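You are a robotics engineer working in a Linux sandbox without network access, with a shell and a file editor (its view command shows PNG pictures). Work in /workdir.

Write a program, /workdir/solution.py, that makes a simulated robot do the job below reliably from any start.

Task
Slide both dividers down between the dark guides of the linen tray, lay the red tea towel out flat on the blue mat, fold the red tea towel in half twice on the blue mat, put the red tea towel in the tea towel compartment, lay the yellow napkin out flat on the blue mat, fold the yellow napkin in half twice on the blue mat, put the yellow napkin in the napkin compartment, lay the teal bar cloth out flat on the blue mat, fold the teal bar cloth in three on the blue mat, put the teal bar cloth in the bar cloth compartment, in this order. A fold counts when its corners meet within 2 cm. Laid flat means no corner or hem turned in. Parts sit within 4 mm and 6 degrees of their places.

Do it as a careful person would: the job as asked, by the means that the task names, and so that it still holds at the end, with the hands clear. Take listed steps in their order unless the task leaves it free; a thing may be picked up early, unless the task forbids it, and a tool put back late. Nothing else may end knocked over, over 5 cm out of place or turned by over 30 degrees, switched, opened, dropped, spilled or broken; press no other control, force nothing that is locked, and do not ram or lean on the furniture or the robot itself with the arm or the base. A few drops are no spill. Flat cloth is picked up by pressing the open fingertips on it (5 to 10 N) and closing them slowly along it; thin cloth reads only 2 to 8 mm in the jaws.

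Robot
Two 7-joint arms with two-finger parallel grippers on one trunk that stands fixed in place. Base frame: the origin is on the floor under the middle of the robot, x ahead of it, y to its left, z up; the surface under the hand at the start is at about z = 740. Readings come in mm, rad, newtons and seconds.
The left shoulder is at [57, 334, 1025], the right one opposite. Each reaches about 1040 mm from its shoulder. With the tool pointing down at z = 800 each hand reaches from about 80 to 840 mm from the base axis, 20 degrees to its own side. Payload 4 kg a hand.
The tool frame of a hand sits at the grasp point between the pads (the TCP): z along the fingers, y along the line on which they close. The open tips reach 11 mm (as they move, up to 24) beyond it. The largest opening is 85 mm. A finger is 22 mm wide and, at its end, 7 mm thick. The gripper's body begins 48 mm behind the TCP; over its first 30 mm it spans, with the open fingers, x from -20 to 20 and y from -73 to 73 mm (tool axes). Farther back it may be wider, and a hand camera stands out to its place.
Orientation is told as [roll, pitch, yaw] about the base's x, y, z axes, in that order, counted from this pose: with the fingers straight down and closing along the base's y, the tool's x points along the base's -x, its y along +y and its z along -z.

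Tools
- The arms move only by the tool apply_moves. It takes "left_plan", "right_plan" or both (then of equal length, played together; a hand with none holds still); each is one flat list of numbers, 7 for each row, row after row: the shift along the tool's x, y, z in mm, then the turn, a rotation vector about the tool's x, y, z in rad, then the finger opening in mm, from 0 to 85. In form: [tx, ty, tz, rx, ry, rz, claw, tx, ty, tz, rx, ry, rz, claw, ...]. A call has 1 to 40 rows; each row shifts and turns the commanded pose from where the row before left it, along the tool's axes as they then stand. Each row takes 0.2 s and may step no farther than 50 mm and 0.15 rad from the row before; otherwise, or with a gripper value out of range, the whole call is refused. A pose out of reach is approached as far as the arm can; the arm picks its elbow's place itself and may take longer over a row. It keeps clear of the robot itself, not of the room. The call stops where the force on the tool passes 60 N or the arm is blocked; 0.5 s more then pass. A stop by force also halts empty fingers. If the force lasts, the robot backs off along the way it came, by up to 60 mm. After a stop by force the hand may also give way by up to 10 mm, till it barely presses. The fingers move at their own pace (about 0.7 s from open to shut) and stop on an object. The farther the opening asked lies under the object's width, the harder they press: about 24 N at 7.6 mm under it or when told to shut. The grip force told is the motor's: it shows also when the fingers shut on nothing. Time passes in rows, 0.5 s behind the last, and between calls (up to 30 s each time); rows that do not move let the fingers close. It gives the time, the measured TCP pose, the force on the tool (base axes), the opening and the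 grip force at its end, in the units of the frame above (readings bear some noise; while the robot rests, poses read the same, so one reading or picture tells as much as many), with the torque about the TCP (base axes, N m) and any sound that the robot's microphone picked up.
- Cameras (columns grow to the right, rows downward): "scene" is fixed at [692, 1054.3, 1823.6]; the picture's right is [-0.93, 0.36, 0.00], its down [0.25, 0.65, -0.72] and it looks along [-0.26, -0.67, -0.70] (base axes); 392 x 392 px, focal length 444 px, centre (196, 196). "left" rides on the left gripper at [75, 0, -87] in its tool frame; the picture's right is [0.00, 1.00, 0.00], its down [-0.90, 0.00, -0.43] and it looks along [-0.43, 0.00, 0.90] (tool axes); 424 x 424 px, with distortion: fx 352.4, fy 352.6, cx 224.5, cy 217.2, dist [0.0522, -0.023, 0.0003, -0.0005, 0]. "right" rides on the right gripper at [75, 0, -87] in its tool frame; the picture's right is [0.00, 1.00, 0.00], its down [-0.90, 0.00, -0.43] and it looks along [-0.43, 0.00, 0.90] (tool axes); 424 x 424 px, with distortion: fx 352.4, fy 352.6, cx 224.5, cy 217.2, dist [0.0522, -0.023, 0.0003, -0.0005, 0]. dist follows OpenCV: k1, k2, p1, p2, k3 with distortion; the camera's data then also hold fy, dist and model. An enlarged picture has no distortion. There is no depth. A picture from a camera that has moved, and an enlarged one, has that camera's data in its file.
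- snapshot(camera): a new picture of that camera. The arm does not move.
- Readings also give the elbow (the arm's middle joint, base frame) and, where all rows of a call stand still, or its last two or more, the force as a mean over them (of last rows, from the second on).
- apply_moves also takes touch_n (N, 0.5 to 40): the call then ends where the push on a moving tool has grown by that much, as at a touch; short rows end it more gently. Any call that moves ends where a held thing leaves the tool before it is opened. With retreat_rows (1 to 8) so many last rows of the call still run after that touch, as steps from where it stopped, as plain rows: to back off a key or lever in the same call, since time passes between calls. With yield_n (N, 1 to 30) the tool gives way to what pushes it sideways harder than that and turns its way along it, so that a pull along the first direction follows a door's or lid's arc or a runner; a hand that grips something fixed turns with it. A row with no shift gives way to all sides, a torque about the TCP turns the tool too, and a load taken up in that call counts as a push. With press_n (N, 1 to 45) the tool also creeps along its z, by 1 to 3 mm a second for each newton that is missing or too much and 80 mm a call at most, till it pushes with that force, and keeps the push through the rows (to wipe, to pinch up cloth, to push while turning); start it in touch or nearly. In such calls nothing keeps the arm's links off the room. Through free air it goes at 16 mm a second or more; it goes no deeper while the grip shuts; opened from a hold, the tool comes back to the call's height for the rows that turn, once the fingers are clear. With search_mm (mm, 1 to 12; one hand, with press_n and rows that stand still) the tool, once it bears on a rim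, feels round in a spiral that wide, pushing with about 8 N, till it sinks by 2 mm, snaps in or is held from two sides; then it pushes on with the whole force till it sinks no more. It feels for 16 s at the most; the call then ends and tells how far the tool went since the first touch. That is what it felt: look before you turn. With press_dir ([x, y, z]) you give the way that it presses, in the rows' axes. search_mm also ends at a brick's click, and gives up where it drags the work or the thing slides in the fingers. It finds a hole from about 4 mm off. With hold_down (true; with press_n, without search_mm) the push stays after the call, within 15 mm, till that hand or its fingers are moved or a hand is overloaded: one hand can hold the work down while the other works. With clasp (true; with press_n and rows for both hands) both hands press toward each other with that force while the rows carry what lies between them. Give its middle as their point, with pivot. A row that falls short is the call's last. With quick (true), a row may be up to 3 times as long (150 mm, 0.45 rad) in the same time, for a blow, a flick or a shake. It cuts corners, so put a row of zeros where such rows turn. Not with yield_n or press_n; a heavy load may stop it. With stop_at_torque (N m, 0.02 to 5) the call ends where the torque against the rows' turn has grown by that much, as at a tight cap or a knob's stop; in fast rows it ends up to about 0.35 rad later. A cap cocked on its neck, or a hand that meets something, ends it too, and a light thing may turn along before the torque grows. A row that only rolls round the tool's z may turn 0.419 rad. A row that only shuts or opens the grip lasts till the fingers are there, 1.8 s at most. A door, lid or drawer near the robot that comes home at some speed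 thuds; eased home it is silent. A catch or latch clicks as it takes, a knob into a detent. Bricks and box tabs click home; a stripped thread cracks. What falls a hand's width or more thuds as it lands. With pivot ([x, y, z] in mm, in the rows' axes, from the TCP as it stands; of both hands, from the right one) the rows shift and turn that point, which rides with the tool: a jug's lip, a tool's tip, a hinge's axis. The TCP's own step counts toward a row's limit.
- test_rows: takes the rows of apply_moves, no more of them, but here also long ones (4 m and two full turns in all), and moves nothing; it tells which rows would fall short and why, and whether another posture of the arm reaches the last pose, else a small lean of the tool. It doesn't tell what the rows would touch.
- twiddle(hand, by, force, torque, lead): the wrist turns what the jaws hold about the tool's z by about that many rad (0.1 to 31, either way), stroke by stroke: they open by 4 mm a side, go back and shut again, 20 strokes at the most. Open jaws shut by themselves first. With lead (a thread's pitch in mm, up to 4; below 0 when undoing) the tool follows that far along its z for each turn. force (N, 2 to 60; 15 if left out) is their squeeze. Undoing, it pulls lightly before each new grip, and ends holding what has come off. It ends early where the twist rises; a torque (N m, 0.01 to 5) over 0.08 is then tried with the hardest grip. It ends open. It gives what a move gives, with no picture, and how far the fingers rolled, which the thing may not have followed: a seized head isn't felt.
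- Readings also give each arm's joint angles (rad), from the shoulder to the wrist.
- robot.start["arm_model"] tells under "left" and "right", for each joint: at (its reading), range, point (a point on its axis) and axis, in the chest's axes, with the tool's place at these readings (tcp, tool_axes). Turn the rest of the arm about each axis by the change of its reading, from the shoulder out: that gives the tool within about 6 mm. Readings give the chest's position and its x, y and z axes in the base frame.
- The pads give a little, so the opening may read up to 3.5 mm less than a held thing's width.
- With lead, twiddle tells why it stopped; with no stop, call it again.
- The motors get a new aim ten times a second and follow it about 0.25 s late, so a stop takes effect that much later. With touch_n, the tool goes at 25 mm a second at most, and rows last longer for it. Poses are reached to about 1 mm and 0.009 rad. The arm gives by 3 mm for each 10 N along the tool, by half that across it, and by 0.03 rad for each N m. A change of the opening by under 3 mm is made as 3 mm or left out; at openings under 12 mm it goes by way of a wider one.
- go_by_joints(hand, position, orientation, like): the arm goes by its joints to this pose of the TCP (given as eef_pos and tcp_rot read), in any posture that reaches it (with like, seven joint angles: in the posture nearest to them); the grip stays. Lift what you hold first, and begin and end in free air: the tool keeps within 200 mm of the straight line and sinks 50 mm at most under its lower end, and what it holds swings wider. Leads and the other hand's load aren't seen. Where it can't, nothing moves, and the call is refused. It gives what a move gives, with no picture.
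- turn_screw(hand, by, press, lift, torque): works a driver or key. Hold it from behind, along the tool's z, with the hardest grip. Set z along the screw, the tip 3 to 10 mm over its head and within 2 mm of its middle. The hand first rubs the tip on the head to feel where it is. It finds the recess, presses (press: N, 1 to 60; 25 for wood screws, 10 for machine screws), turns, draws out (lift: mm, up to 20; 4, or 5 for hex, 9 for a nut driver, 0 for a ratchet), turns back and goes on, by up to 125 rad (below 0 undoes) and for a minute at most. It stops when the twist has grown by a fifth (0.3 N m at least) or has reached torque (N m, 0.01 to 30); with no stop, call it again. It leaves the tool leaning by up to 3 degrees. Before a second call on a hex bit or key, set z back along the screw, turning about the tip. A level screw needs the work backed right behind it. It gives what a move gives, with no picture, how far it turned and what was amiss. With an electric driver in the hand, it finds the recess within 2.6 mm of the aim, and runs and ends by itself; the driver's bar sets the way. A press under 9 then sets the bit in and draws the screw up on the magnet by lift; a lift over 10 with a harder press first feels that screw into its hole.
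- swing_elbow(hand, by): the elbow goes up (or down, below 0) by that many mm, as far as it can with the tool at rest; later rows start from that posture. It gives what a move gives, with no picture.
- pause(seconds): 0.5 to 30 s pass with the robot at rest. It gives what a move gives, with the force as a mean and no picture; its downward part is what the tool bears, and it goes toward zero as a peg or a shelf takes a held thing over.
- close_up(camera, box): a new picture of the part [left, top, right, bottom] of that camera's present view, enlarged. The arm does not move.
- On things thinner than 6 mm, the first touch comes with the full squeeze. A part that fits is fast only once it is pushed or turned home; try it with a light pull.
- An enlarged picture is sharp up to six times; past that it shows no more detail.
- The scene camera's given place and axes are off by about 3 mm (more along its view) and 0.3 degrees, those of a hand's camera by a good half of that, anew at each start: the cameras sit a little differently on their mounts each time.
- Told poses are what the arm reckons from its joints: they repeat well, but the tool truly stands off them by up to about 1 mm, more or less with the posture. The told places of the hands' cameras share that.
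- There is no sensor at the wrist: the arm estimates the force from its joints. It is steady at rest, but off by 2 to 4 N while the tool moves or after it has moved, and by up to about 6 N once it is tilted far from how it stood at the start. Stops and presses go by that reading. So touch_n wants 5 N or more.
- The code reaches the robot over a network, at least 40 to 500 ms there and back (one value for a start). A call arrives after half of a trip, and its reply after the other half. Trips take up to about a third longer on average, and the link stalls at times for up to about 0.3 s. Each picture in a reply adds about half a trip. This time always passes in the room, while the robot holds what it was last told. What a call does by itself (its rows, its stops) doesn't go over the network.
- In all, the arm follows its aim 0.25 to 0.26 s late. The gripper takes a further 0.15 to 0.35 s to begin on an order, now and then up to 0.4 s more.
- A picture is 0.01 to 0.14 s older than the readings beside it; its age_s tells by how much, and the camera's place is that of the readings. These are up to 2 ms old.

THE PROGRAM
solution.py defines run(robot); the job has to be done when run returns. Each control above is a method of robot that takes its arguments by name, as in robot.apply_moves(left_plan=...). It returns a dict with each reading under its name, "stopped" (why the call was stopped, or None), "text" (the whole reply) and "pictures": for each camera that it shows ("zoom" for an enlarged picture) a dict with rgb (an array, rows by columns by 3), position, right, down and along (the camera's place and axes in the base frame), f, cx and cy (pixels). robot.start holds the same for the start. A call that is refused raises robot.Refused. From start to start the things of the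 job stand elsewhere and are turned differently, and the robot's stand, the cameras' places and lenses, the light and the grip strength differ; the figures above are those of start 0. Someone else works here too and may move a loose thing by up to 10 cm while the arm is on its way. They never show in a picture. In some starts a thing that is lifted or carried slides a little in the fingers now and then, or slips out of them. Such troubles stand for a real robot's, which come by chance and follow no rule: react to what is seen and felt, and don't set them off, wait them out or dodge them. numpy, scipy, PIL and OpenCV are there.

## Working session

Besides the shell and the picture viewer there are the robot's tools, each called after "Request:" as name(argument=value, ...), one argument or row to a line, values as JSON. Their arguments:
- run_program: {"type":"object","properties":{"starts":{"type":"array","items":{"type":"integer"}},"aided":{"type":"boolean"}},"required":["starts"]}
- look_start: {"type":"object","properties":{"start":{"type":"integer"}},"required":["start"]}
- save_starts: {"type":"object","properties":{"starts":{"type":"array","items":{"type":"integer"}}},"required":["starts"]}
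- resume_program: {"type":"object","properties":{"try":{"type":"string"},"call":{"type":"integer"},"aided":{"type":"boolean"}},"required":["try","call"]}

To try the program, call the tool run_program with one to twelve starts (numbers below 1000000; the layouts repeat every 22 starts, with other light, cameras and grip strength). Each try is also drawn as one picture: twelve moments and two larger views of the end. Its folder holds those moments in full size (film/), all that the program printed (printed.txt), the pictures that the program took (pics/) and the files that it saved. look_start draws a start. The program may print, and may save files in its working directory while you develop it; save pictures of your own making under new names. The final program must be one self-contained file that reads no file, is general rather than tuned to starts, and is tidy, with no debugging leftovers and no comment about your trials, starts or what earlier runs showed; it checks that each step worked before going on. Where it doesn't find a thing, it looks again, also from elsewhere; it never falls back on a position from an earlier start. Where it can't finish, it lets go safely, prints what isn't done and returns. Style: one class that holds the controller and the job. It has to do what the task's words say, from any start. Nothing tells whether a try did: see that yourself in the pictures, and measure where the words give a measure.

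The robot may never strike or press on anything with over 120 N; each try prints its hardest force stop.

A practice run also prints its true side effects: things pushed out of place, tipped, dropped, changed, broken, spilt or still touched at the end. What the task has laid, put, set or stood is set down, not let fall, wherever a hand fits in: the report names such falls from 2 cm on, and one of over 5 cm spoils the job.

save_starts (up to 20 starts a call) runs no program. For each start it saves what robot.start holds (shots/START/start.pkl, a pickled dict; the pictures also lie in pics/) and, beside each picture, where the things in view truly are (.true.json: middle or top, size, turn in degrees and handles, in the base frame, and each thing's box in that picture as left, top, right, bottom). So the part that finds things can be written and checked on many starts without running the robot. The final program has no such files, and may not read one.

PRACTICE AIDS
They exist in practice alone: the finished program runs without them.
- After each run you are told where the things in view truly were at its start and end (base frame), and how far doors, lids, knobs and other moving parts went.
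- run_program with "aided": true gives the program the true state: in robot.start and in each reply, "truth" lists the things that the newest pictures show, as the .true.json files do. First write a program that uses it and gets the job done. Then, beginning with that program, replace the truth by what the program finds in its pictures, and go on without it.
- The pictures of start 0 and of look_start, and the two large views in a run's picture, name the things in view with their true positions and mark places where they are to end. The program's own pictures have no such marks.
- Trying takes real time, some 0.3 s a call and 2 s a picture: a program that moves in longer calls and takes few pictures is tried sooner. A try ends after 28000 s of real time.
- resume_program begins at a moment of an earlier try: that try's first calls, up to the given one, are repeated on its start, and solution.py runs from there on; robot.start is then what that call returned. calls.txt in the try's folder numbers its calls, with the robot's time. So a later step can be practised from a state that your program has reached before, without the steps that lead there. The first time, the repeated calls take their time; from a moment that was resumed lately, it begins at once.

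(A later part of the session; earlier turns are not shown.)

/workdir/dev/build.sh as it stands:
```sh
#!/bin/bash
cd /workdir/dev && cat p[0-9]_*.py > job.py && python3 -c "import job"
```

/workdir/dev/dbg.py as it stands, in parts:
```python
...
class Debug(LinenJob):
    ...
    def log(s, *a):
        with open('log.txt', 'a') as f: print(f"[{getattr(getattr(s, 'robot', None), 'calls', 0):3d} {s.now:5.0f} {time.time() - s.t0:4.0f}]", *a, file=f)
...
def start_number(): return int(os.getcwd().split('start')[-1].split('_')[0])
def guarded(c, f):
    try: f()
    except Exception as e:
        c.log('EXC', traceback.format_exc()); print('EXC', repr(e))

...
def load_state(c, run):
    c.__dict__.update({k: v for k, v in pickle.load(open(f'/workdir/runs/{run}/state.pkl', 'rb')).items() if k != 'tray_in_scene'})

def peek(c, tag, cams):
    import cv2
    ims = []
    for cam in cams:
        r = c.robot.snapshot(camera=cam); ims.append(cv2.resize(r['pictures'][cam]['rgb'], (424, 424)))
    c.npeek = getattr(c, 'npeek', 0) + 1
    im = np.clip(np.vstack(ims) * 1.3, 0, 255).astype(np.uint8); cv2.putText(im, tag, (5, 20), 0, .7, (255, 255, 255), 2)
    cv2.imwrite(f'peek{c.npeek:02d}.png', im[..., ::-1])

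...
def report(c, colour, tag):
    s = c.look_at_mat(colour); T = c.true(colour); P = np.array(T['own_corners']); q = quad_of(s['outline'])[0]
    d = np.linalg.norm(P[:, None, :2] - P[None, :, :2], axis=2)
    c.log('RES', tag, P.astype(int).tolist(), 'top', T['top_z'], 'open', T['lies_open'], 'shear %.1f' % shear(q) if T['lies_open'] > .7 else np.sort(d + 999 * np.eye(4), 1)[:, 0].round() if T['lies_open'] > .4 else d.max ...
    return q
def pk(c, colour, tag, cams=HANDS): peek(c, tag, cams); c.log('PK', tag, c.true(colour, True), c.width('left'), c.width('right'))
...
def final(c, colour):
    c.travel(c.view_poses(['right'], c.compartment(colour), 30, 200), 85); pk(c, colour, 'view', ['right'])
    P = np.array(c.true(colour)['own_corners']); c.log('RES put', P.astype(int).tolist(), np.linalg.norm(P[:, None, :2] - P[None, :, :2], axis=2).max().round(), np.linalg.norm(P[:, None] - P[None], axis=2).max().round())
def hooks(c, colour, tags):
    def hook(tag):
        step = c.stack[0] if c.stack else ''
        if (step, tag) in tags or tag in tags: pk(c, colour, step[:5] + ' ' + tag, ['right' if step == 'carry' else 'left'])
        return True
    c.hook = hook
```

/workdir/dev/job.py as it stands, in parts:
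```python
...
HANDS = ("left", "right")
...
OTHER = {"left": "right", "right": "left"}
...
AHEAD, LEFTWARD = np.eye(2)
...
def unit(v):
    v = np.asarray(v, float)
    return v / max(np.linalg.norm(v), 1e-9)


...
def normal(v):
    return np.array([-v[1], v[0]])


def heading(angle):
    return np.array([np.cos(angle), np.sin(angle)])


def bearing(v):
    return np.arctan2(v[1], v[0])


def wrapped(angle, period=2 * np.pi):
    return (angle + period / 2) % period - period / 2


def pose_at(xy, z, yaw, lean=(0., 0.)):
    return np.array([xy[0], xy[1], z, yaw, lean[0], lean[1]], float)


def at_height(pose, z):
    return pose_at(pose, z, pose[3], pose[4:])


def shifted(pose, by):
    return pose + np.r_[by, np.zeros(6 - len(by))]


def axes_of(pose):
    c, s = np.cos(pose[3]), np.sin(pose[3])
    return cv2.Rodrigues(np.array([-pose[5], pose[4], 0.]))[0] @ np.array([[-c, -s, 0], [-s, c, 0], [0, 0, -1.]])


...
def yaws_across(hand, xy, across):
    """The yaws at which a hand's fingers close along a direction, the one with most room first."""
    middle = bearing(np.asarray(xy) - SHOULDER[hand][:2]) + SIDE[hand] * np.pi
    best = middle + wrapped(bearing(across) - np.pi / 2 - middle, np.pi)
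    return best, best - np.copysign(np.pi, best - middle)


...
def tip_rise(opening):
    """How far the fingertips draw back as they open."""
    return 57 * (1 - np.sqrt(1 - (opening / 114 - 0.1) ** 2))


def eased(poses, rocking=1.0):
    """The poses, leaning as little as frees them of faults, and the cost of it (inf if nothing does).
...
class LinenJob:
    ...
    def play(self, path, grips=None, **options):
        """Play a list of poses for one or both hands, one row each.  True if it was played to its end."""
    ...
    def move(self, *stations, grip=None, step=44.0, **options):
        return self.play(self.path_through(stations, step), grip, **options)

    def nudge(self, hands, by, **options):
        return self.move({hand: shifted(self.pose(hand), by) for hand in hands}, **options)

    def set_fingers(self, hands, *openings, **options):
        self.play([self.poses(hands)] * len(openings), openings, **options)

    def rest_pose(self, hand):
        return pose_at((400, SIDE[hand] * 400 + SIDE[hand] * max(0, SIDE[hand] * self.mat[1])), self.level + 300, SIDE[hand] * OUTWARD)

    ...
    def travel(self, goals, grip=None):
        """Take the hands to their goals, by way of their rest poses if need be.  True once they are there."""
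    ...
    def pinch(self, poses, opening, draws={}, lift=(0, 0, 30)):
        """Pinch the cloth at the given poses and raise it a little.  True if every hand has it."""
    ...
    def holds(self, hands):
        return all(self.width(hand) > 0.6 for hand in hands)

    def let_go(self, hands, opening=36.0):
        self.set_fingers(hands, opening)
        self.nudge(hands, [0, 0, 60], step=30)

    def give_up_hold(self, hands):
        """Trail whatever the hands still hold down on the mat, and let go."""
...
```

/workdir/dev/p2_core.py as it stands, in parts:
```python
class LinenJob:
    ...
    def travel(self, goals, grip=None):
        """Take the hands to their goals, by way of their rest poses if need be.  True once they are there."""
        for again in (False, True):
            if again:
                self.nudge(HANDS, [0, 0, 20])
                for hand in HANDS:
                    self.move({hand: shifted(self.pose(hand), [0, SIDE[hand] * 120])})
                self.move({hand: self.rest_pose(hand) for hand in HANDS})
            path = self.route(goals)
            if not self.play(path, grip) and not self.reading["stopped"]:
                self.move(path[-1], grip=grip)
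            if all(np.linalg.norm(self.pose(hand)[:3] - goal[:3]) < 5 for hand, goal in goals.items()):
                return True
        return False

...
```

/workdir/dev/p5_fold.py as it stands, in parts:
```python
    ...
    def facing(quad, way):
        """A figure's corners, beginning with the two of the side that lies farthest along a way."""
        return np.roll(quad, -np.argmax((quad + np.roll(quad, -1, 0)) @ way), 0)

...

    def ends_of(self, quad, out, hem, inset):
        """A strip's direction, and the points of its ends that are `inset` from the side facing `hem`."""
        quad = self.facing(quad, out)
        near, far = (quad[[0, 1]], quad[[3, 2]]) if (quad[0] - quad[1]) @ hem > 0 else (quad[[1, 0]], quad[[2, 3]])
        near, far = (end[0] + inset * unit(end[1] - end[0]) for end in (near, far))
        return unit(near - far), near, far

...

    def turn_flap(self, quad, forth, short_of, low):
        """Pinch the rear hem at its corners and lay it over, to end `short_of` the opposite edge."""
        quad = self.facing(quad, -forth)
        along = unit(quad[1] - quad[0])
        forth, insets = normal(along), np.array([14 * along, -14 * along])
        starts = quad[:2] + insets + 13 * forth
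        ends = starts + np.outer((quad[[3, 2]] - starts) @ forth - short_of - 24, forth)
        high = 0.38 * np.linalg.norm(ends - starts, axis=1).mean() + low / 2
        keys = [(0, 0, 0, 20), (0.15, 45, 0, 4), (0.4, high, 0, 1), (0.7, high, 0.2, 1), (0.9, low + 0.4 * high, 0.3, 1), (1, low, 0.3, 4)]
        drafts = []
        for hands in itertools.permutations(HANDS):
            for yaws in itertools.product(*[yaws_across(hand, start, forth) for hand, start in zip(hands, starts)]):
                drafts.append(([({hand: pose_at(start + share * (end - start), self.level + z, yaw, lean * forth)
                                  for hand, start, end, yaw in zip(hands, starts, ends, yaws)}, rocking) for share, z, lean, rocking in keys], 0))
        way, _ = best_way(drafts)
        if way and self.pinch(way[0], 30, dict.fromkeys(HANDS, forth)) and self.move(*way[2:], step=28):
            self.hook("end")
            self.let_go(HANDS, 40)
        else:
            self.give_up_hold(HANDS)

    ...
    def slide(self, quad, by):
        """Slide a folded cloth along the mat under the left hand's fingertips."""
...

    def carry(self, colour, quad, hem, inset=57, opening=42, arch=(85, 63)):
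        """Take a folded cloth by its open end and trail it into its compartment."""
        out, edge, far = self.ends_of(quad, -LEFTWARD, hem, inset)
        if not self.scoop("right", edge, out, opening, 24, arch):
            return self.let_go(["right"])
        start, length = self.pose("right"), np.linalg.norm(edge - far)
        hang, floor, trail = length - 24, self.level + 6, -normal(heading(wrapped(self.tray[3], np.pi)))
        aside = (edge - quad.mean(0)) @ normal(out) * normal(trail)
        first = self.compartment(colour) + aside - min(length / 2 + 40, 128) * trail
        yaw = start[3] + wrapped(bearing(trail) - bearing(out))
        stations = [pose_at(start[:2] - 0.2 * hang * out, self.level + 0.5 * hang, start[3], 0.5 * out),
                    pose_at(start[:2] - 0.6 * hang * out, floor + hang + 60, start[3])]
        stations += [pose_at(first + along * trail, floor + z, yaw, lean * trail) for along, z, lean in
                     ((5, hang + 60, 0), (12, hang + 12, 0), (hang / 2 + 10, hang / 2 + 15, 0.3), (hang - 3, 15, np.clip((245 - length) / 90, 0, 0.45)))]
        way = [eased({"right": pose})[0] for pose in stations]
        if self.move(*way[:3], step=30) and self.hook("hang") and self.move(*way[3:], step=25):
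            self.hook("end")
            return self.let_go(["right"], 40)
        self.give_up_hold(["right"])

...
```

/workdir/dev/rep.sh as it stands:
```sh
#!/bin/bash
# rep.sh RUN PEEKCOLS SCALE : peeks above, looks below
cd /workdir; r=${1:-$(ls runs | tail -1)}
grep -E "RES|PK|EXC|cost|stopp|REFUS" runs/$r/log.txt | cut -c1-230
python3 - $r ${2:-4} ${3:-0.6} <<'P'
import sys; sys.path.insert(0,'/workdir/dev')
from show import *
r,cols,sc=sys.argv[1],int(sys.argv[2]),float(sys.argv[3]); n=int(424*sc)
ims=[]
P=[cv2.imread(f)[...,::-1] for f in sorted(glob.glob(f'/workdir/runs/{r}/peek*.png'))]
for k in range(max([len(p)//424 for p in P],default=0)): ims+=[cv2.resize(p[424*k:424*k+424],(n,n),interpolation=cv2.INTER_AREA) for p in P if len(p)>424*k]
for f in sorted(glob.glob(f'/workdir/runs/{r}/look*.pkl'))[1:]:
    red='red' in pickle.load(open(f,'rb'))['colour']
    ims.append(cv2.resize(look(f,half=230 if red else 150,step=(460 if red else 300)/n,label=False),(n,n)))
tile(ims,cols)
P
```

View /workdir/dev/v.png

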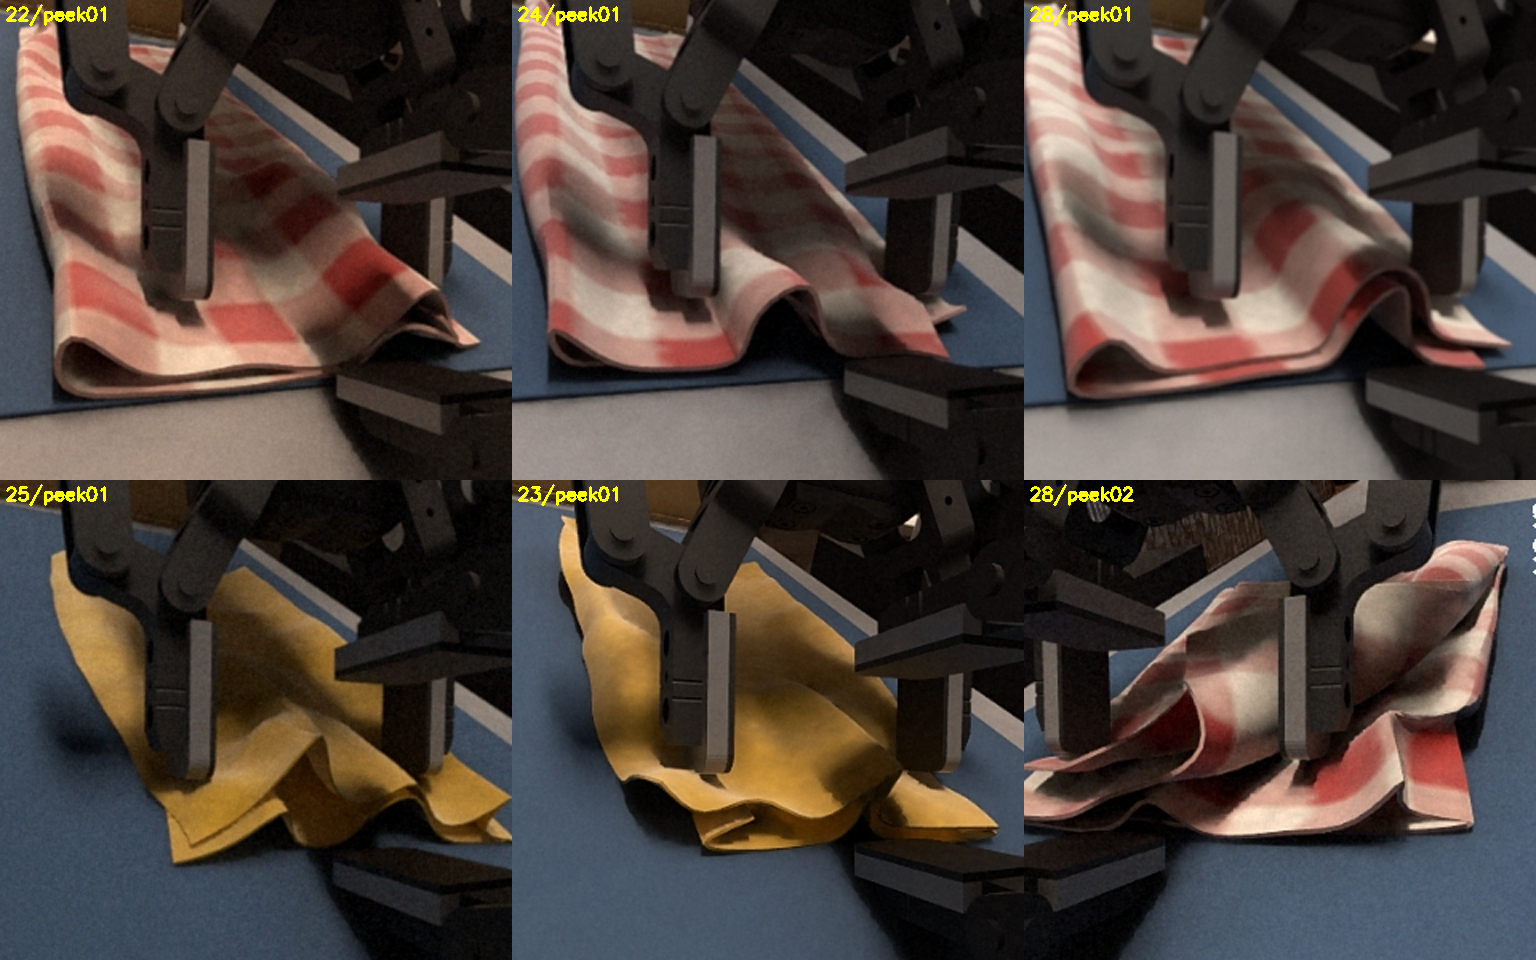

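```bash
cd /workdir
python3 - <<'P'
import re
s=open('/workdir/dev/p5_fold.py').read()
a=s.index('    def ends_of'); b=s.index('    def turn_flap')
new='''    def ends_of(self, quad, out, spine):
        """A strip's corners: the end toward `out`, then the other, each with its corner at the spine first."""
        quad = self.facing(quad, out)
        return quad[[0, 1, 3, 2]] if (quad[0] - quad[1]) @ spine > 0 else quad[[1, 0, 2, 3]]

    def scoop(self, hand, ends, inset, opening=52, depth=24, bite=40, back=65, rock=0.0, lift=20):
        """Take a strip's end flat between the pads, `inset` from its open side.

        The other hand lifts the strip by its spine, so that the lower finger can slide under every layer."""
        def under(aside, reach, height=1.5, width=opening):
            spot = ends[1] + aside * across - reach * out
            pose = pose_at(spot, self.level + height + 6, yaws_across(hand, spot, out)[0], 1.03 * out)
            return shifted(pose, width / 2 * np.r_[-np.cos(1.03) * out, np.sin(1.03)] + tip_rise(width) * axes_of(pose)[:, 2])

        helper, breadth = OTHER[hand], np.linalg.norm(ends[0] - ends[1])
        out, across = unit(ends[0] + ends[1] - ends[2] - ends[3]), unit(ends[0] - ends[1])
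        spot = ends[0] + back * unit(ends[2] - ends[0]) - (bite / 2 - 7) * across
        yaw = max(yaws_across(helper, spot, normal(out)), key=lambda yaw: heading(yaw) @ out)
        hold = pose_at(spot, self.level, yaw, -0.15 * out + rock * across)
        self.travel({hand: under(breadth + 18, -70, 90), helper: at_height(hold, self.level + 70)}, opening)
        if not self.pinch({helper: hold}, bite, {helper: -across}, [*8 * across, lift, 0, *-0.2 * out - rock * across]):
            self.let_go([helper])
            return False
        self.move({hand: under(breadth + 18, -10, 20)}, {hand: under(breadth + 18, depth)}, step=30)
        self.hook("lift")
        self.move({hand: under(inset, depth)}, step=12)
        self.hook("in")
        self.nudge([helper], [*6 * across, 6 - lift])
        self.play([{hand: under(inset, depth, 2.5, opening * share)} for share in (1, 1, 0.75, 0.5, 0.25, 0, 0, 0)], 0)
        self.set_fingers([helper], bite)
        self.move({helper: shifted(self.pose(helper), [*-15 * out, 50])}, {helper: shifted(at_height(hold, self.level + 150), -120 * out)},
                  {helper: self.rest_pose(helper)})
        self.hook("held")
        return self.holds([hand])

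    def fold_end_over(self, quad, spine):
        """Take a strip's left end over onto its right end."""
        ends, inset = self.ends_of(quad, LEFTWARD, spine), 57
        if not self.scoop("left", ends, inset):
            return self.let_go(["left"])
        back = unit(ends[1] - ends[3])
        start, end = self.pose("left"), ends[3] + inset * unit(ends[2] - ends[3]) + 20 * back
        half = np.linalg.norm(end - start[:2]) / 2
        keys = [(0.08, 0.3 * half + 10, 0.75), (0.3, 0.76 * half + 9, 0.3), (0.6, 0.76 * half + 9, 0), (0.85, 0.4 * half + 18, -0.3), (1, 18, -0.4)]
        way = [eased({"left": pose_at(start[:2] + share * (end - start[:2]), self.level + z, start[3], lean * back)})[0] for share, z, lean in keys]
        if self.move(*way, step=28):
            self.hook("end")
            return self.let_go(["left"], 50)
        self.give_up_hold(["left"])

'''
s=s[:a]+new+s[b:]
s=s.replace('''    def carry(self, colour, quad, hem, inset=57, opening=42, arch=(85, 63)):''','''    def carry(self, colour, quad, spine, inset=57, **how):''')
s=s.replace('''        out, edge, far = self.ends_of(quad, -LEFTWARD, hem, inset)
        if not self.scoop("right", edge, out, opening, 24, arch):
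            return self.let_go(["right"])
''','''        ends = self.ends_of(quad, -LEFTWARD, spine)
        if not self.scoop("right", ends, inset, **how):
            return self.let_go(["right"])
        edge, far = (ends[k + 1] + inset * unit(ends[k] - ends[k + 1]) for k in (0, 2))
        out = unit(edge - far)
''')
open('/workdir/dev/p5_fold.py','w').write(s)
d=open('/workdir/dev/dbg.py').read()
d=d.replace('''    im = np.clip(np.vstack(ims) * 1.3, 0, 255)''','''    if len(cams) == 1 and cams[0] in HANDS:
        p = r['pictures'][cams[0]]; u = np.array([p['right'][2], p['down'][2]])
        if np.linalg.norm(u) > .45: ims = [np.ascontiguousarray(np.rot90(ims[0], int(np.round(np.arctan2(u[0], -u[1]) / (np.pi / 2)))))]
    im = np.clip(np.vstack(ims) * 1.3, 0, 255)''')
open('/workdir/dev/dbg.py','w').write(d)
P
dev/build.sh
cat > solution.py <<'E'
import sys; sys.path.insert(0, '/workdir/dev')
from dbg import *
def run(robot):
    n = start_number(); c = Debug(robot); load_state(c, f'043_start{n}')
    colour, spine = {25: ('yellow', -X), 28: ('red', X), 23: ('yellow', -X), 22: ('red', X)}[n]
    hooks(c, colour, {'lift', 'in', 'held', ('carry', 'hang')})
    def go():
        q = report(c, colour, '1')
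        c.fold_end_over(q, spine); q = report(c, colour, '2')
        gap = 175 - (c.facing(q, -Y)[:2, 1].mean() - (c.mat[1] - 272))
        if gap > 10: c.slide(q, gap * Y); q = report(c, colour, 'slid')
        c.carry(colour, q, spine, opening=62, bite=46, rock=0.2); final(c, colour)
    guarded(c, go)
E
```

```text
(no output)
```

Request:
resume_program(
  try="043_start25",
  call=71,
  aided=true,
)

```text
start 25: the program ran to its end; ended at 275 s after 46 calls; force stops 0; side effects: none; picture: runs/044_start25/film.png
truly, at the start (base frame, mm): bamboo divider middle [692.0, -176.0, 766.0], turned -81.0 degrees; bamboo divider middle [742.0, -168.0, 766.0], turned -81.0 degrees; red tea towel middle [682.0, 337.0, 759.0], its own corners [[765.0, 388.0, 741.0], [808.0, 345.0, 741.0], [750.0, 287.0, 741.0], [547.0, 354.0, 741.0]], 26% lying open; blue mat top [440.0, -90.0, 742.0], turned -90.0 degrees; tea towel compartment top [676.0, -510.0, 748.0], turned -90.0 degrees; yellow napkin middle [405.0, 322.0, 756.0], its own corners [[330.0, 390.0, 741.0], [383.0, 275.0, 743.0], [509.0, 236.0, 741.0], [401.0, 430.0, 742.0]], 36% lying open; napkin compartment top [495.0, -510.0, 748.0], turned -90.0 degrees; teal bar cloth middle [761.0, 68.0, 761.0], its own corners [[820.0, 80.0, 750.0], [759.0, -16.0, 745.0], [827.0, 65.0, 754.0], [681.0, 166.0, 743.0]], 25% lying open; bar cloth compartment top [344.0, -510.0, 748.0], turned -90.0 degrees; bamboo linen tray middle [525.0, -510.0, 764.0], turned -90.0 degrees; divider rest middle [717.0, -172.0, 750.0], turned -81.0 degrees
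truly, at the end (base frame, mm): bamboo divider middle [692.0, -176.0, 766.0], turned -81.0 degrees; bamboo divider middle [742.0, -168.0, 766.0], turned -81.0 degrees; red tea towel middle [682.0, 337.0, 759.0], its own corners [[765.0, 388.0, 741.0], [808.0, 345.0, 741.0], [750.0, 287.0, 741.0], [547.0, 354.0, 741.0]], 26% lying open; blue mat top [440.0, -90.0, 742.0], turned -90.0 degrees; tea towel compartment top [676.0, -510.0, 748.0], turned -90.0 degrees; yellow napkin middle [501.0, -470.0, 755.0], its own corners [[569.0, -520.0, 753.0], [559.0, -543.0, 749.0], [545.0, -549.0, 749.0], [567.0, -519.0, 751.0]], 23% lying open; napkin compartment top [495.0, -510.0, 748.0], turned -90.0 degrees; teal bar cloth middle [761.0, 68.0, 761.0], its own corners [[820.0, 80.0, 750.0], [759.0, -16.0, 745.0], [827.0, 65.0, 754.0], [681.0, 166.0, 743.0]], 25% lying open; bar cloth compartment top [344.0, -510.0, 748.0], turned -90.0 degrees; bamboo linen tray middle [525.0, -510.0, 764.0], turned -90.0 degrees
```

```bash
cd /workdir; dev/rep.sh "" 4 0.9
```

```text
[  3   183    3] RES 1 [[425, 100, 743], [425, -173, 743], [427, -178, 743], [425, 95, 743]] top 760.0 open 0.48 [5. 5. 5. 5.]
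[ 11   201   32] PK fold_ lift (0.44, 788.0, [[414, 105, 743], [422, -169, 743], [424, -173, 743], [414, 99, 744]]) 39.9 2.4
[ 13   204   43] PK fold_ in (0.41, 789.0, [[422, 99, 743], [422, -169, 743], [424, -173, 743], [416, 90, 744]]) 39.9 2.4
[ 18   215   79] PK fold_ held (0.43, 770.0, [[408, 102, 744], [422, -169, 743], [425, -173, 743], [411, 89, 747]]) 1.5 40.5
[ 24   226  105] RES 2 [[428, -165, 749], [423, -168, 743], [427, -172, 743], [424, -161, 746]] top 761.0 open 0.24 11.0
[ 32   244  141] PK carry lift (0.24, 778.0, [[440, -164, 750], [435, -167, 743], [438, -171, 743], [437, -161, 746]]) 2.4 46.5
[ 34   247  152] PK carry in (0.21, 786.0, [[443, -159, 748], [436, -163, 743], [438, -167, 743], [438, -157, 745]]) 2.4 46.5
[ 39   258  198] PK carry held (0.22, 763.0, [[438, -163, 754], [431, -165, 743], [429, -173, 743], [434, -163, 748]]) 46.5 3.3
[ 41   264  224] PK carry hang (0.06, 939.0, [[570, -396, 928], [568, -424, 922], [558, -421, 935], [568, -399, 924]]) 46.5 2.7
[ 46   274  248] PK view (0.23, 770.0, [[569, -520, 753], [559, -543, 749], [545, -549, 749], [567, -519, 751]]) 85.2 85.2
[ 46   274  248] RES put [[569, -520, 753], [559, -543, 749], [545, -549, 749], [567, -519, 751]] 38.0 38.0
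```

View /workdir/dev/v.png

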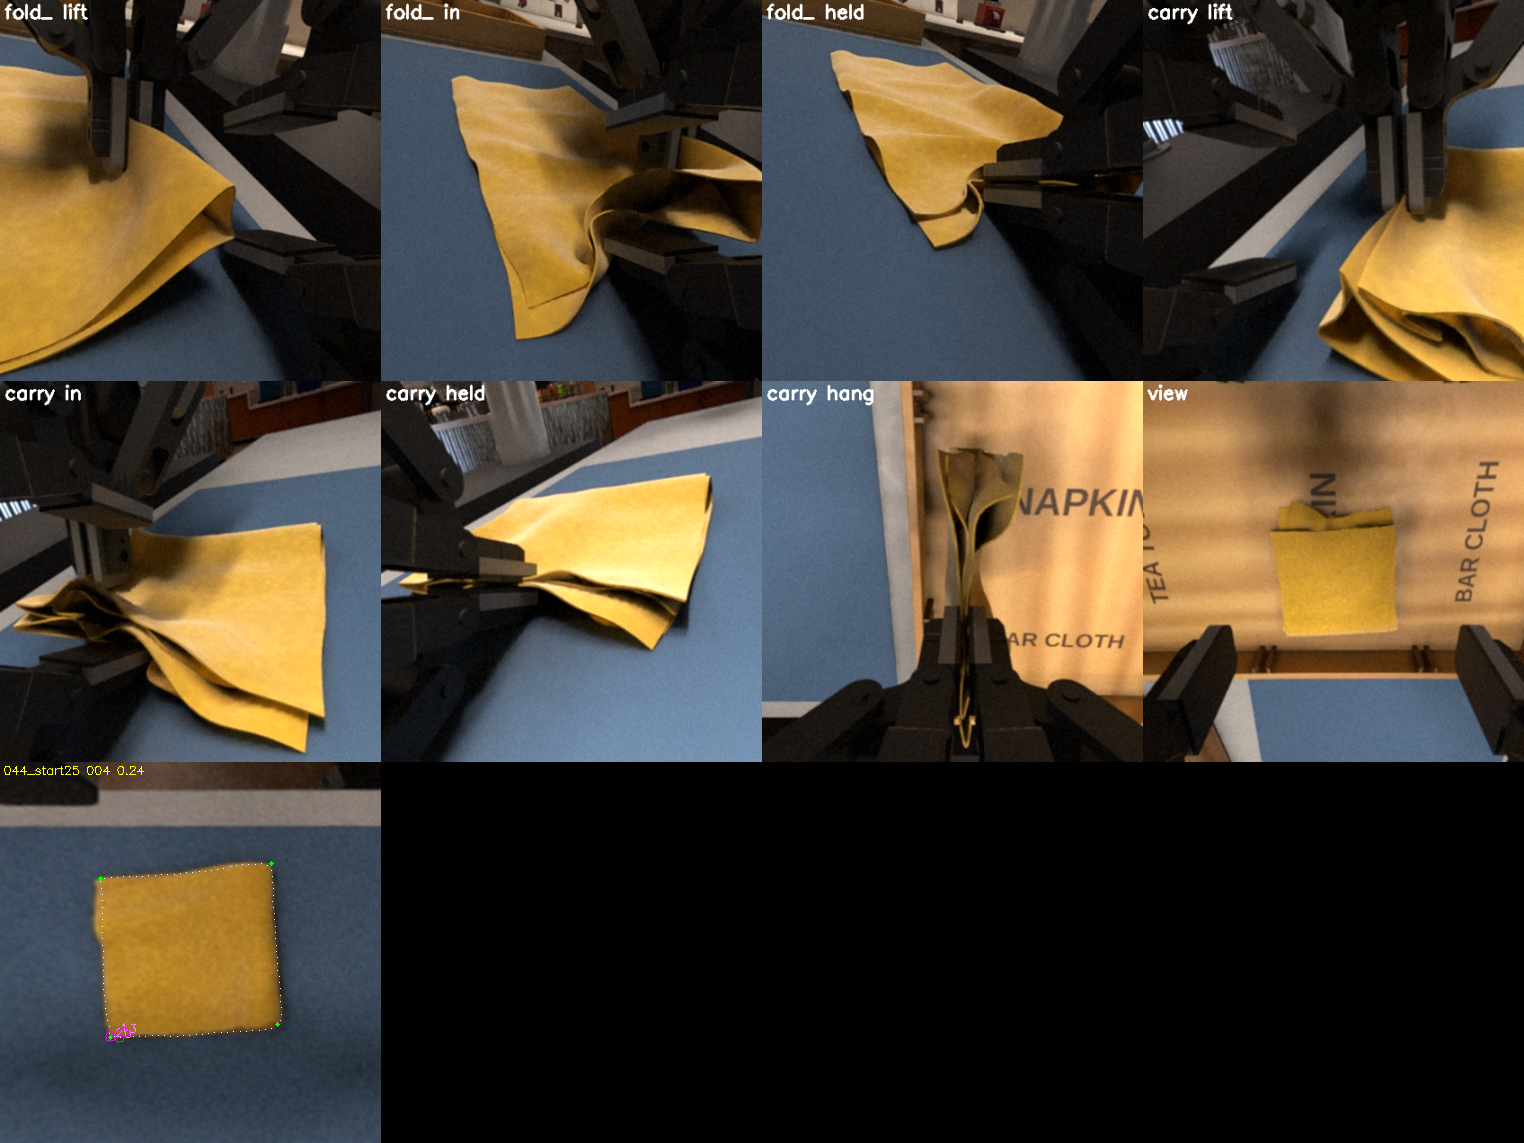

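```bash
cd /workdir
sed -n '/> carry/,$p' runs/044_start25/log.txt | cut -c1-220; tail -25 runs/044_start25/calls.txt | head -5; ls runs/044_start25/film
python3 - <<'P'
import sys; sys.path.insert(0,'/workdir/dev')
from show import *
ims=[]
for k,box in (('06',(60,120,424,424)),('07',(100,10,340,424)),('08',(100,80,320,300))):
    im=cv2.imread(f'/workdir/runs/044_start25/peek{k}.png')[...,::-1][box[1]:box[3],box[0]:box[2]]
    s=640/max(im.shape[:2]); im=cv2.resize(im,None,fx=s,fy=s,interpolation=cv2.INTER_CUBIC); ims.append(np.pad(im,((0,640-im.shape[0]),(0,0),(0,0))))
cv2.imwrite('/workdir/dev/v.png',np.hstack(ims)[...,::-1])
P
```

```text
[ 24   226  105] > carry yellow [[ 291.06  -45.3 ]
 [ 303.76 -179.15]
 [ 428.77 -174.82]
 [ 421.22  -36.19]] [-1. -0.]
[ 24   226  105] > scoop right [[ 303.76 -179.15]
 [ 428.77 -174.82]
 [ 291.06  -45.3 ]
 [ 421.22  -36.19]] 57
[ 25   232  108]     . apply 16  l[ 309 -108  835] w62.4 F[-0.8  1.   1.4] j[ 1.4  0.6  0.4  1.9 -0.2  0.5 -2.6] r[ 291 -250  874] w62.4 F[-0.3 -0.4 -0.1] j[-1.2  0.9 -0.7  2.3 -0.4  0.8  1. ]
[ 25   232  108] > pinch {left: [ 313.61 -113.89  742.      4.79   -0.21    0.14]} 46 {left: [1.   0.03]} [-8.00, -0.28, 20, 0, 0.19, 0.21]
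[ 26   233  110]     . apply 3  l[ 308 -111  831] w46.5 F[-1.1 -1.  -0.9] j[ 1.4  0.6  0.4  1.9 -0.2  0.5 -2.6] r[ 291 -250  874] w46.5 F[-0.1 -0.4  0.3] j[-1.2  0.9 -0.7  2.3 -0.4  0.8  1. ]
[ 27   234  110]     . apply 1  l[ 309 -110  798] w46.5 F[ 0.5  0.6 -0.6] j[ 1.4  0.7  0.4  1.9 -0.2  0.4 -2.6]
[ 28   237  113]     . apply 6 {'touch_n': 7} l[ 308 -111  772] w46.5 F[-0.7  0.1 -0.5] j[ 1.4  0.7  0.3  1.9 -0.3  0.3 -2.5]
[ 29   241  126]     . apply 14 {'press_n': 10} l[ 333 -112  770] w2.4 F[-1.8  0.1  7.8] j[ 1.3  0.7  0.3  1.9 -0.3  0.3 -2.5]
[ 30   242  132]     . apply 3  l[ 328 -106  783] w2.4 F[-0.1 -0.4 -0.4] j[ 0.8  0.7 -0.2  1.9 -0.4  0.2 -2.2]
[ 30   242  132] < pinch True
[ 31   244  139]     . apply 6  r[ 284 -155  785] w46.5 F[ 0.7 -1.   0.5] j[-0.9  1.3 -0.8  2.4 -0.6  0.2  1.1]
[ 32   244  141] PK carry lift (0.24, 778.0, [[440, -164, 750], [435, -167, 743], [438, -171, 743], [437, -161, 746]]) 2.4 46.5
[ 33   247  150]     . apply 8  r[ 371 -153  786] w46.5 F[-0.7 -1.4  0.3] j[-0.8  1.2 -0.8  2.2 -0.6  0.4  0.9]
[ 34   247  152] PK carry in (0.21, 786.0, [[443, -159, 748], [436, -163, 743], [438, -167, 743], [438, -157, 745]]) 2.4 46.5
[ 35   249  156]     . apply 1  l[ 323 -106  771] w2.4 F[1.2 0.7 2.1] j[ 0.8  0.7 -0.2  2.  -0.4  0.2 -2.2]
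[ 36   251  167]     . apply 8  r[ 372 -174  763] w3.3 F[-0.2 -0.2  2.1] j[-0.8  1.2 -0.7  2.1 -0.5  0.5  1. ]
[ 37   253  175]     . apply 1  l[ 323 -106  770] w46.5 F[ 1.4  0.6 -1.7] j[ 0.8  0.7 -0.2  2.  -0.4  0.2 -2.2]
[ 38   258  196]     . apply 16  l[ 400  400 1066] w46.5 F[ 0.4 -0.7  0.8] j[ 0.5  0.1  0.8  1.7 -0.1  1.4 -1.3]
[ 39   258  198] PK carry held (0.22, 763.0, [[438, -163, 754], [431, -165, 743], [429, -173, 743], [434, -163, 748]]) 46.5 3.3
[ 39   258  198] < scoop True
[ 40   264  222]     . apply 21  r[ 502 -406  944] w2.7 F[-0.2  0.   0.5] j[ 0.   0.4  0.3  1.7 -0.1  1.1  0.3]
[ 41   264  224] PK carry hang (0.06, 939.0, [[570, -396, 928], [568, -424, 922], [558, -421, 935], [568, -399, 924]]) 46.5 2.7
[ 42   267  236]     . apply 9  r[ 502 -522  786] w2.7 F[ 0.5 -1.2  1.4] j[-0.6  0.9  0.1  1.5 -0.5  1.1  1. ]
[ 43   269  241]     . apply 1  r[ 502 -522  786] w39.9 F[ 0.4 -0.9  1.2] j[-0.6  0.9  0.1  1.5 -0.5  1.1  1. ]
[ 44   270  244]     . apply 2  r[ 502 -522  846] w39.9 F[ 0.6 -0.7  0.6] j[-0.6  0.8  0.1  1.4 -0.5  1.2  0.9]
[ 45   274  247]     . apply 14  l[ 401  400 1066] w85.2 F[-0.5  0.9  0.6] j[ 0.5  0.1  0.8  1.7 -0.1  1.4 -1.3] r[ 496 -540  966] w85.2 F[ 0.1 -1.7  1.5] j[-0.   0.5  0.7  1.5 -0.4  1.2 -0.8]
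[ 46   274  248] PK view (0.23, 770.0, [[569, -520, 753], [559, -543, 749], [545, -549, 749], [567, -519, 751]]) 85.2 85.2
[ 46   274  248] RES put [[569, -520, 753], [559, -543, 749], [545, -549, 749], [567, -519, 751]] 38.0 38.0
93 225.8 s apply_moves
94 226.2 s snapshot
95 226.7 s snapshot
96 231.9 s apply_moves
97 233.3 s apply_moves
00_0s.png
01_30s.png
02_51s.png
03_64s.png
04_85s.png
05_106s.png
06_127s.png
07_155s.png
08_183s.png
09_204s.png
10_241s.png
11_275s.png
```

View /workdir/dev/v.png

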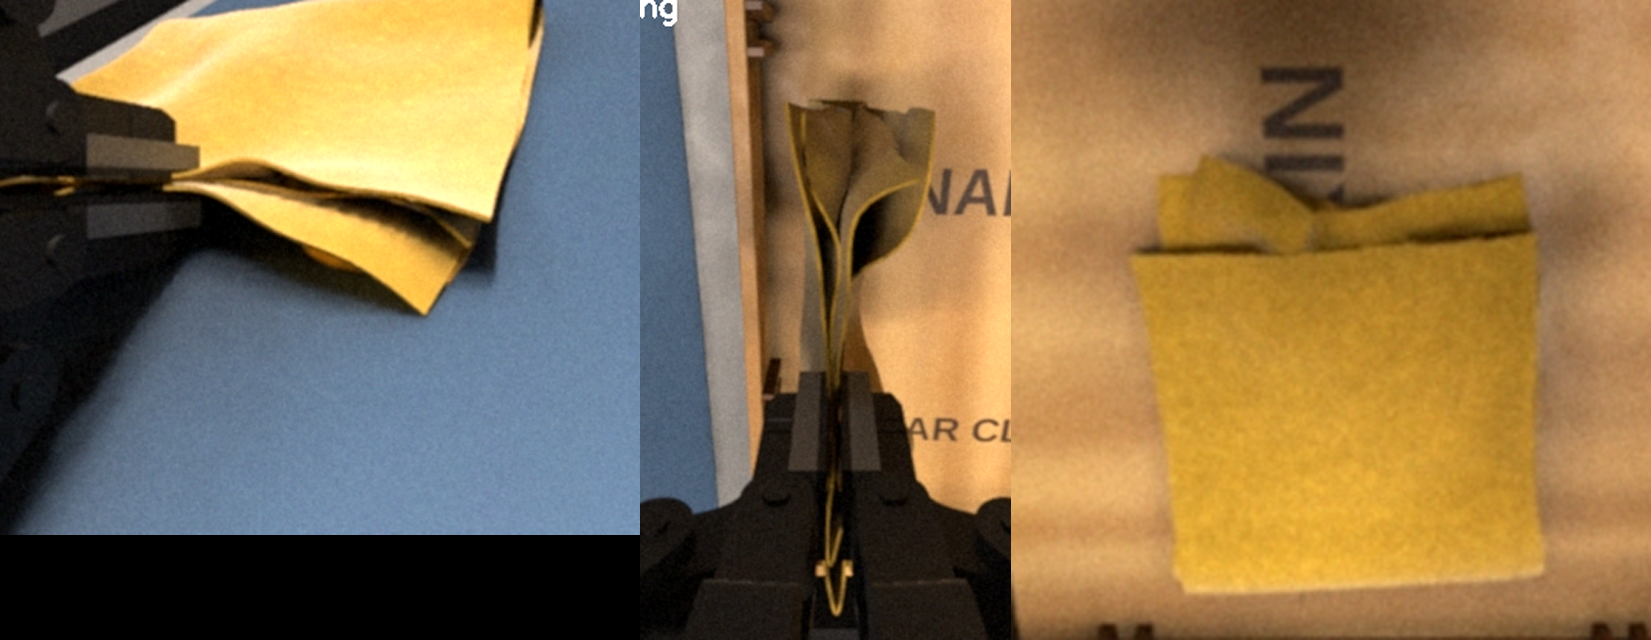

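```bash
cd /workdir; python3 - <<'P'
s=open('/workdir/dev/p2_core.py').read()
s=s.replace('''        for again in (False, True):
            if again:
                self.nudge(HANDS, [0, 0, 20])''','''        if grip is not None:
            self.grip.update(dict.fromkeys(goals, grip))
        for again in (False, True):
            if again:
                self.nudge(HANDS, [0, 0, 20])''')
s=s.replace('''            if not self.play(path, grip) and not self.reading["stopped"]:
                self.move(path[-1], grip=grip)''','''            if not self.play(path) and not self.reading["stopped"]:
                self.move(path[-1])''')
open('/workdir/dev/p2_core.py','w').write(s)
P
dev/build.sh
cat > solution.py <<'E'
import sys; sys.path.insert(0, '/workdir/dev')
from dbg import *
def cycle(c, colour, q, spine, leans, inset, endz=15, **how):
    ends = c.ends_of(q, -Y, spine)
    if not c.scoop('right', ends, inset, **how): return c.log('RES no hold')
    edge, far = (ends[k + 1] + inset * unit(ends[k] - ends[k + 1]) for k in (0, 2))
    out = unit(edge - far); start = c.pose('right'); hang = np.linalg.norm(edge - far) - 24; floor = c.level; trail = -Y
    first = np.array([edge[0], c.mat[1] - 70 + hang + 24]); yaw = start[3] + wrapped(bearing(trail) - bearing(out))
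    st = [pose_at(start[:2] - 0.2 * hang * out, floor + 0.5 * hang, start[3], max(.5, leans[0]) * out), pose_at(start[:2] - 0.6 * hang * out, floor + hang + 60, start[3], leans[0] * out)]
    st += [pose_at(first + a * trail, floor + z, yaw, l * trail) for a, z, l in ((5, hang + 60, leans[0]), (12, hang + 12, leans[0]), (hang / 2 + 10, hang / 2 + 15, leans[1]), (hang - 3, endz, leans[2]))]
    way = [eased({'right': p})[0] for p in st]
    c.move(*way[:3], step=30); c.move(*way[3:], step=25); pk(c, colour, 'end %.1f' % leans[0], ['right']); c.let_go(['right'], 40)
    return report(c, colour, f'{leans} {inset}')
def run(robot):
    n = start_number(); c = Debug(robot); load_state(c, f'043_start{n}')
    colour, spine = {25: ('yellow', -X), 28: ('red', X), 23: ('yellow', -X), 22: ('red', X)}[n]
    hooks(c, colour, {'in'}); c.stack.append('carry')
    def go():
        q = report(c, colour, '2')
        for leans in ((1.03, 1.03, .9), (1.3, 1.2, .9), (1.03, 1.03, .65)):
            q = cycle(c, colour, q, spine, leans, 44, opening=56, bite=46, rock=0.2)
    guarded(c, go)
E
```

```text
(no output)
```

Request:
resume_program(
  try="044_start25",
  call=95,
  aided=true,
)

```text
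start 25: the program ran to its end; ended at 360 s after 66 calls; force stops 0; side effects: none; picture: runs/045_start25/film.png
truly, at the start (base frame, mm): bamboo divider middle [692.0, -176.0, 766.0], turned -81.0 degrees; bamboo divider middle [742.0, -168.0, 766.0], turned -81.0 degrees; red tea towel middle [682.0, 337.0, 759.0], its own corners [[765.0, 388.0, 741.0], [808.0, 345.0, 741.0], [750.0, 287.0, 741.0], [547.0, 354.0, 741.0]], 26% lying open; blue mat top [440.0, -90.0, 742.0], turned -90.0 degrees; tea towel compartment top [676.0, -510.0, 748.0], turned -90.0 degrees; yellow napkin middle [405.0, 322.0, 756.0], its own corners [[330.0, 390.0, 741.0], [383.0, 275.0, 743.0], [509.0, 236.0, 741.0], [401.0, 430.0, 742.0]], 36% lying open; napkin compartment top [495.0, -510.0, 748.0], turned -90.0 degrees; teal bar cloth middle [761.0, 68.0, 761.0], its own corners [[820.0, 80.0, 750.0], [759.0, -16.0, 745.0], [827.0, 65.0, 754.0], [681.0, 166.0, 743.0]], 25% lying open; bar cloth compartment top [344.0, -510.0, 748.0], turned -90.0 degrees; bamboo linen tray middle [525.0, -510.0, 764.0], turned -90.0 degrees; divider rest middle [717.0, -172.0, 750.0], turned -81.0 degrees
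truly, at the end (base frame, mm): bamboo divider middle [692.0, -176.0, 766.0], turned -81.0 degrees; bamboo divider middle [742.0, -168.0, 766.0], turned -81.0 degrees; red tea towel middle [682.0, 337.0, 759.0], its own corners [[765.0, 388.0, 741.0], [808.0, 345.0, 741.0], [750.0, 287.0, 741.0], [547.0, 354.0, 741.0]], 26% lying open; blue mat top [440.0, -90.0, 742.0], turned -90.0 degrees; tea towel compartment top [676.0, -510.0, 748.0], turned -90.0 degrees; yellow napkin middle [367.0, -87.0, 750.0], its own corners [[413.0, -149.0, 749.0], [435.0, -151.0, 743.0], [430.0, -160.0, 743.0], [411.0, -152.0, 746.0]], 24% lying open; napkin compartment top [495.0, -510.0, 748.0], turned -90.0 degrees; teal bar cloth middle [761.0, 68.0, 761.0], its own corners [[820.0, 80.0, 750.0], [759.0, -16.0, 745.0], [827.0, 65.0, 754.0], [681.0, 166.0, 743.0]], 25% lying open; bar cloth compartment top [344.0, -510.0, 748.0], turned -90.0 degrees; divider rest middle [717.0, -172.0, 750.0], turned -81.0 degrees
```

```bash
cd /workdir; dev/rep.sh "" 3 0.9
```

```text
[  3   229    3] RES 2 [[428, -165, 749], [423, -168, 743], [427, -172, 743], [424, -161, 746]] top 761.0 open 0.24 11.0
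[ 12   249   46] PK carry in (0.22, 791.0, [[429, -165, 756], [431, -165, 743], [434, -169, 743], [427, -162, 748]]) 2.7 56.4
[ 19   265  104] PK end 1.0 (0.21, 780.0, [[422, -143, 780], [434, -149, 750], [429, -158, 757], [424, -143, 774]]) 45.6 3.3
[ 24   273  121] RES (1.03, 1.03, 0.9) 44 [[422, -158, 750], [436, -151, 743], [433, -162, 743], [423, -156, 746]] top 767.0 open 0.22 16.0
[ 33   293  171] PK carry in (0.21, 791.0, [[424, -151, 760], [438, -153, 743], [436, -159, 743], [422, -152, 754]]) 5.7 56.1
[ 40   308  234] PK end 1.3 (0.23, 776.0, [[418, -141, 776], [436, -149, 759], [434, -155, 766], [421, -146, 770]]) 45.6 3.3
[ 45   316  249] RES (1.3, 1.2, 0.9) 44 [[418, -157, 749], [437, -153, 743], [436, -160, 743], [419, -156, 746]] top 768.0 open 0.24 19.0
[ 54   336  300] PK carry in (0.2, 787.0, [[417, -146, 760], [435, -143, 743], [431, -151, 747], [416, -146, 756]]) 3.9 56.4
[ 61   351  357] PK end 1.0 (0.22, 773.0, [[414, -139, 764], [432, -148, 753], [426, -153, 761], [413, -141, 766]]) 45.6 3.3
[ 66   358  371] RES (1.03, 1.03, 0.65) 44 [[413, -149, 749], [435, -151, 743], [430, -160, 743], [411, -152, 746]] top 768.0 open 0.24 24.0
```

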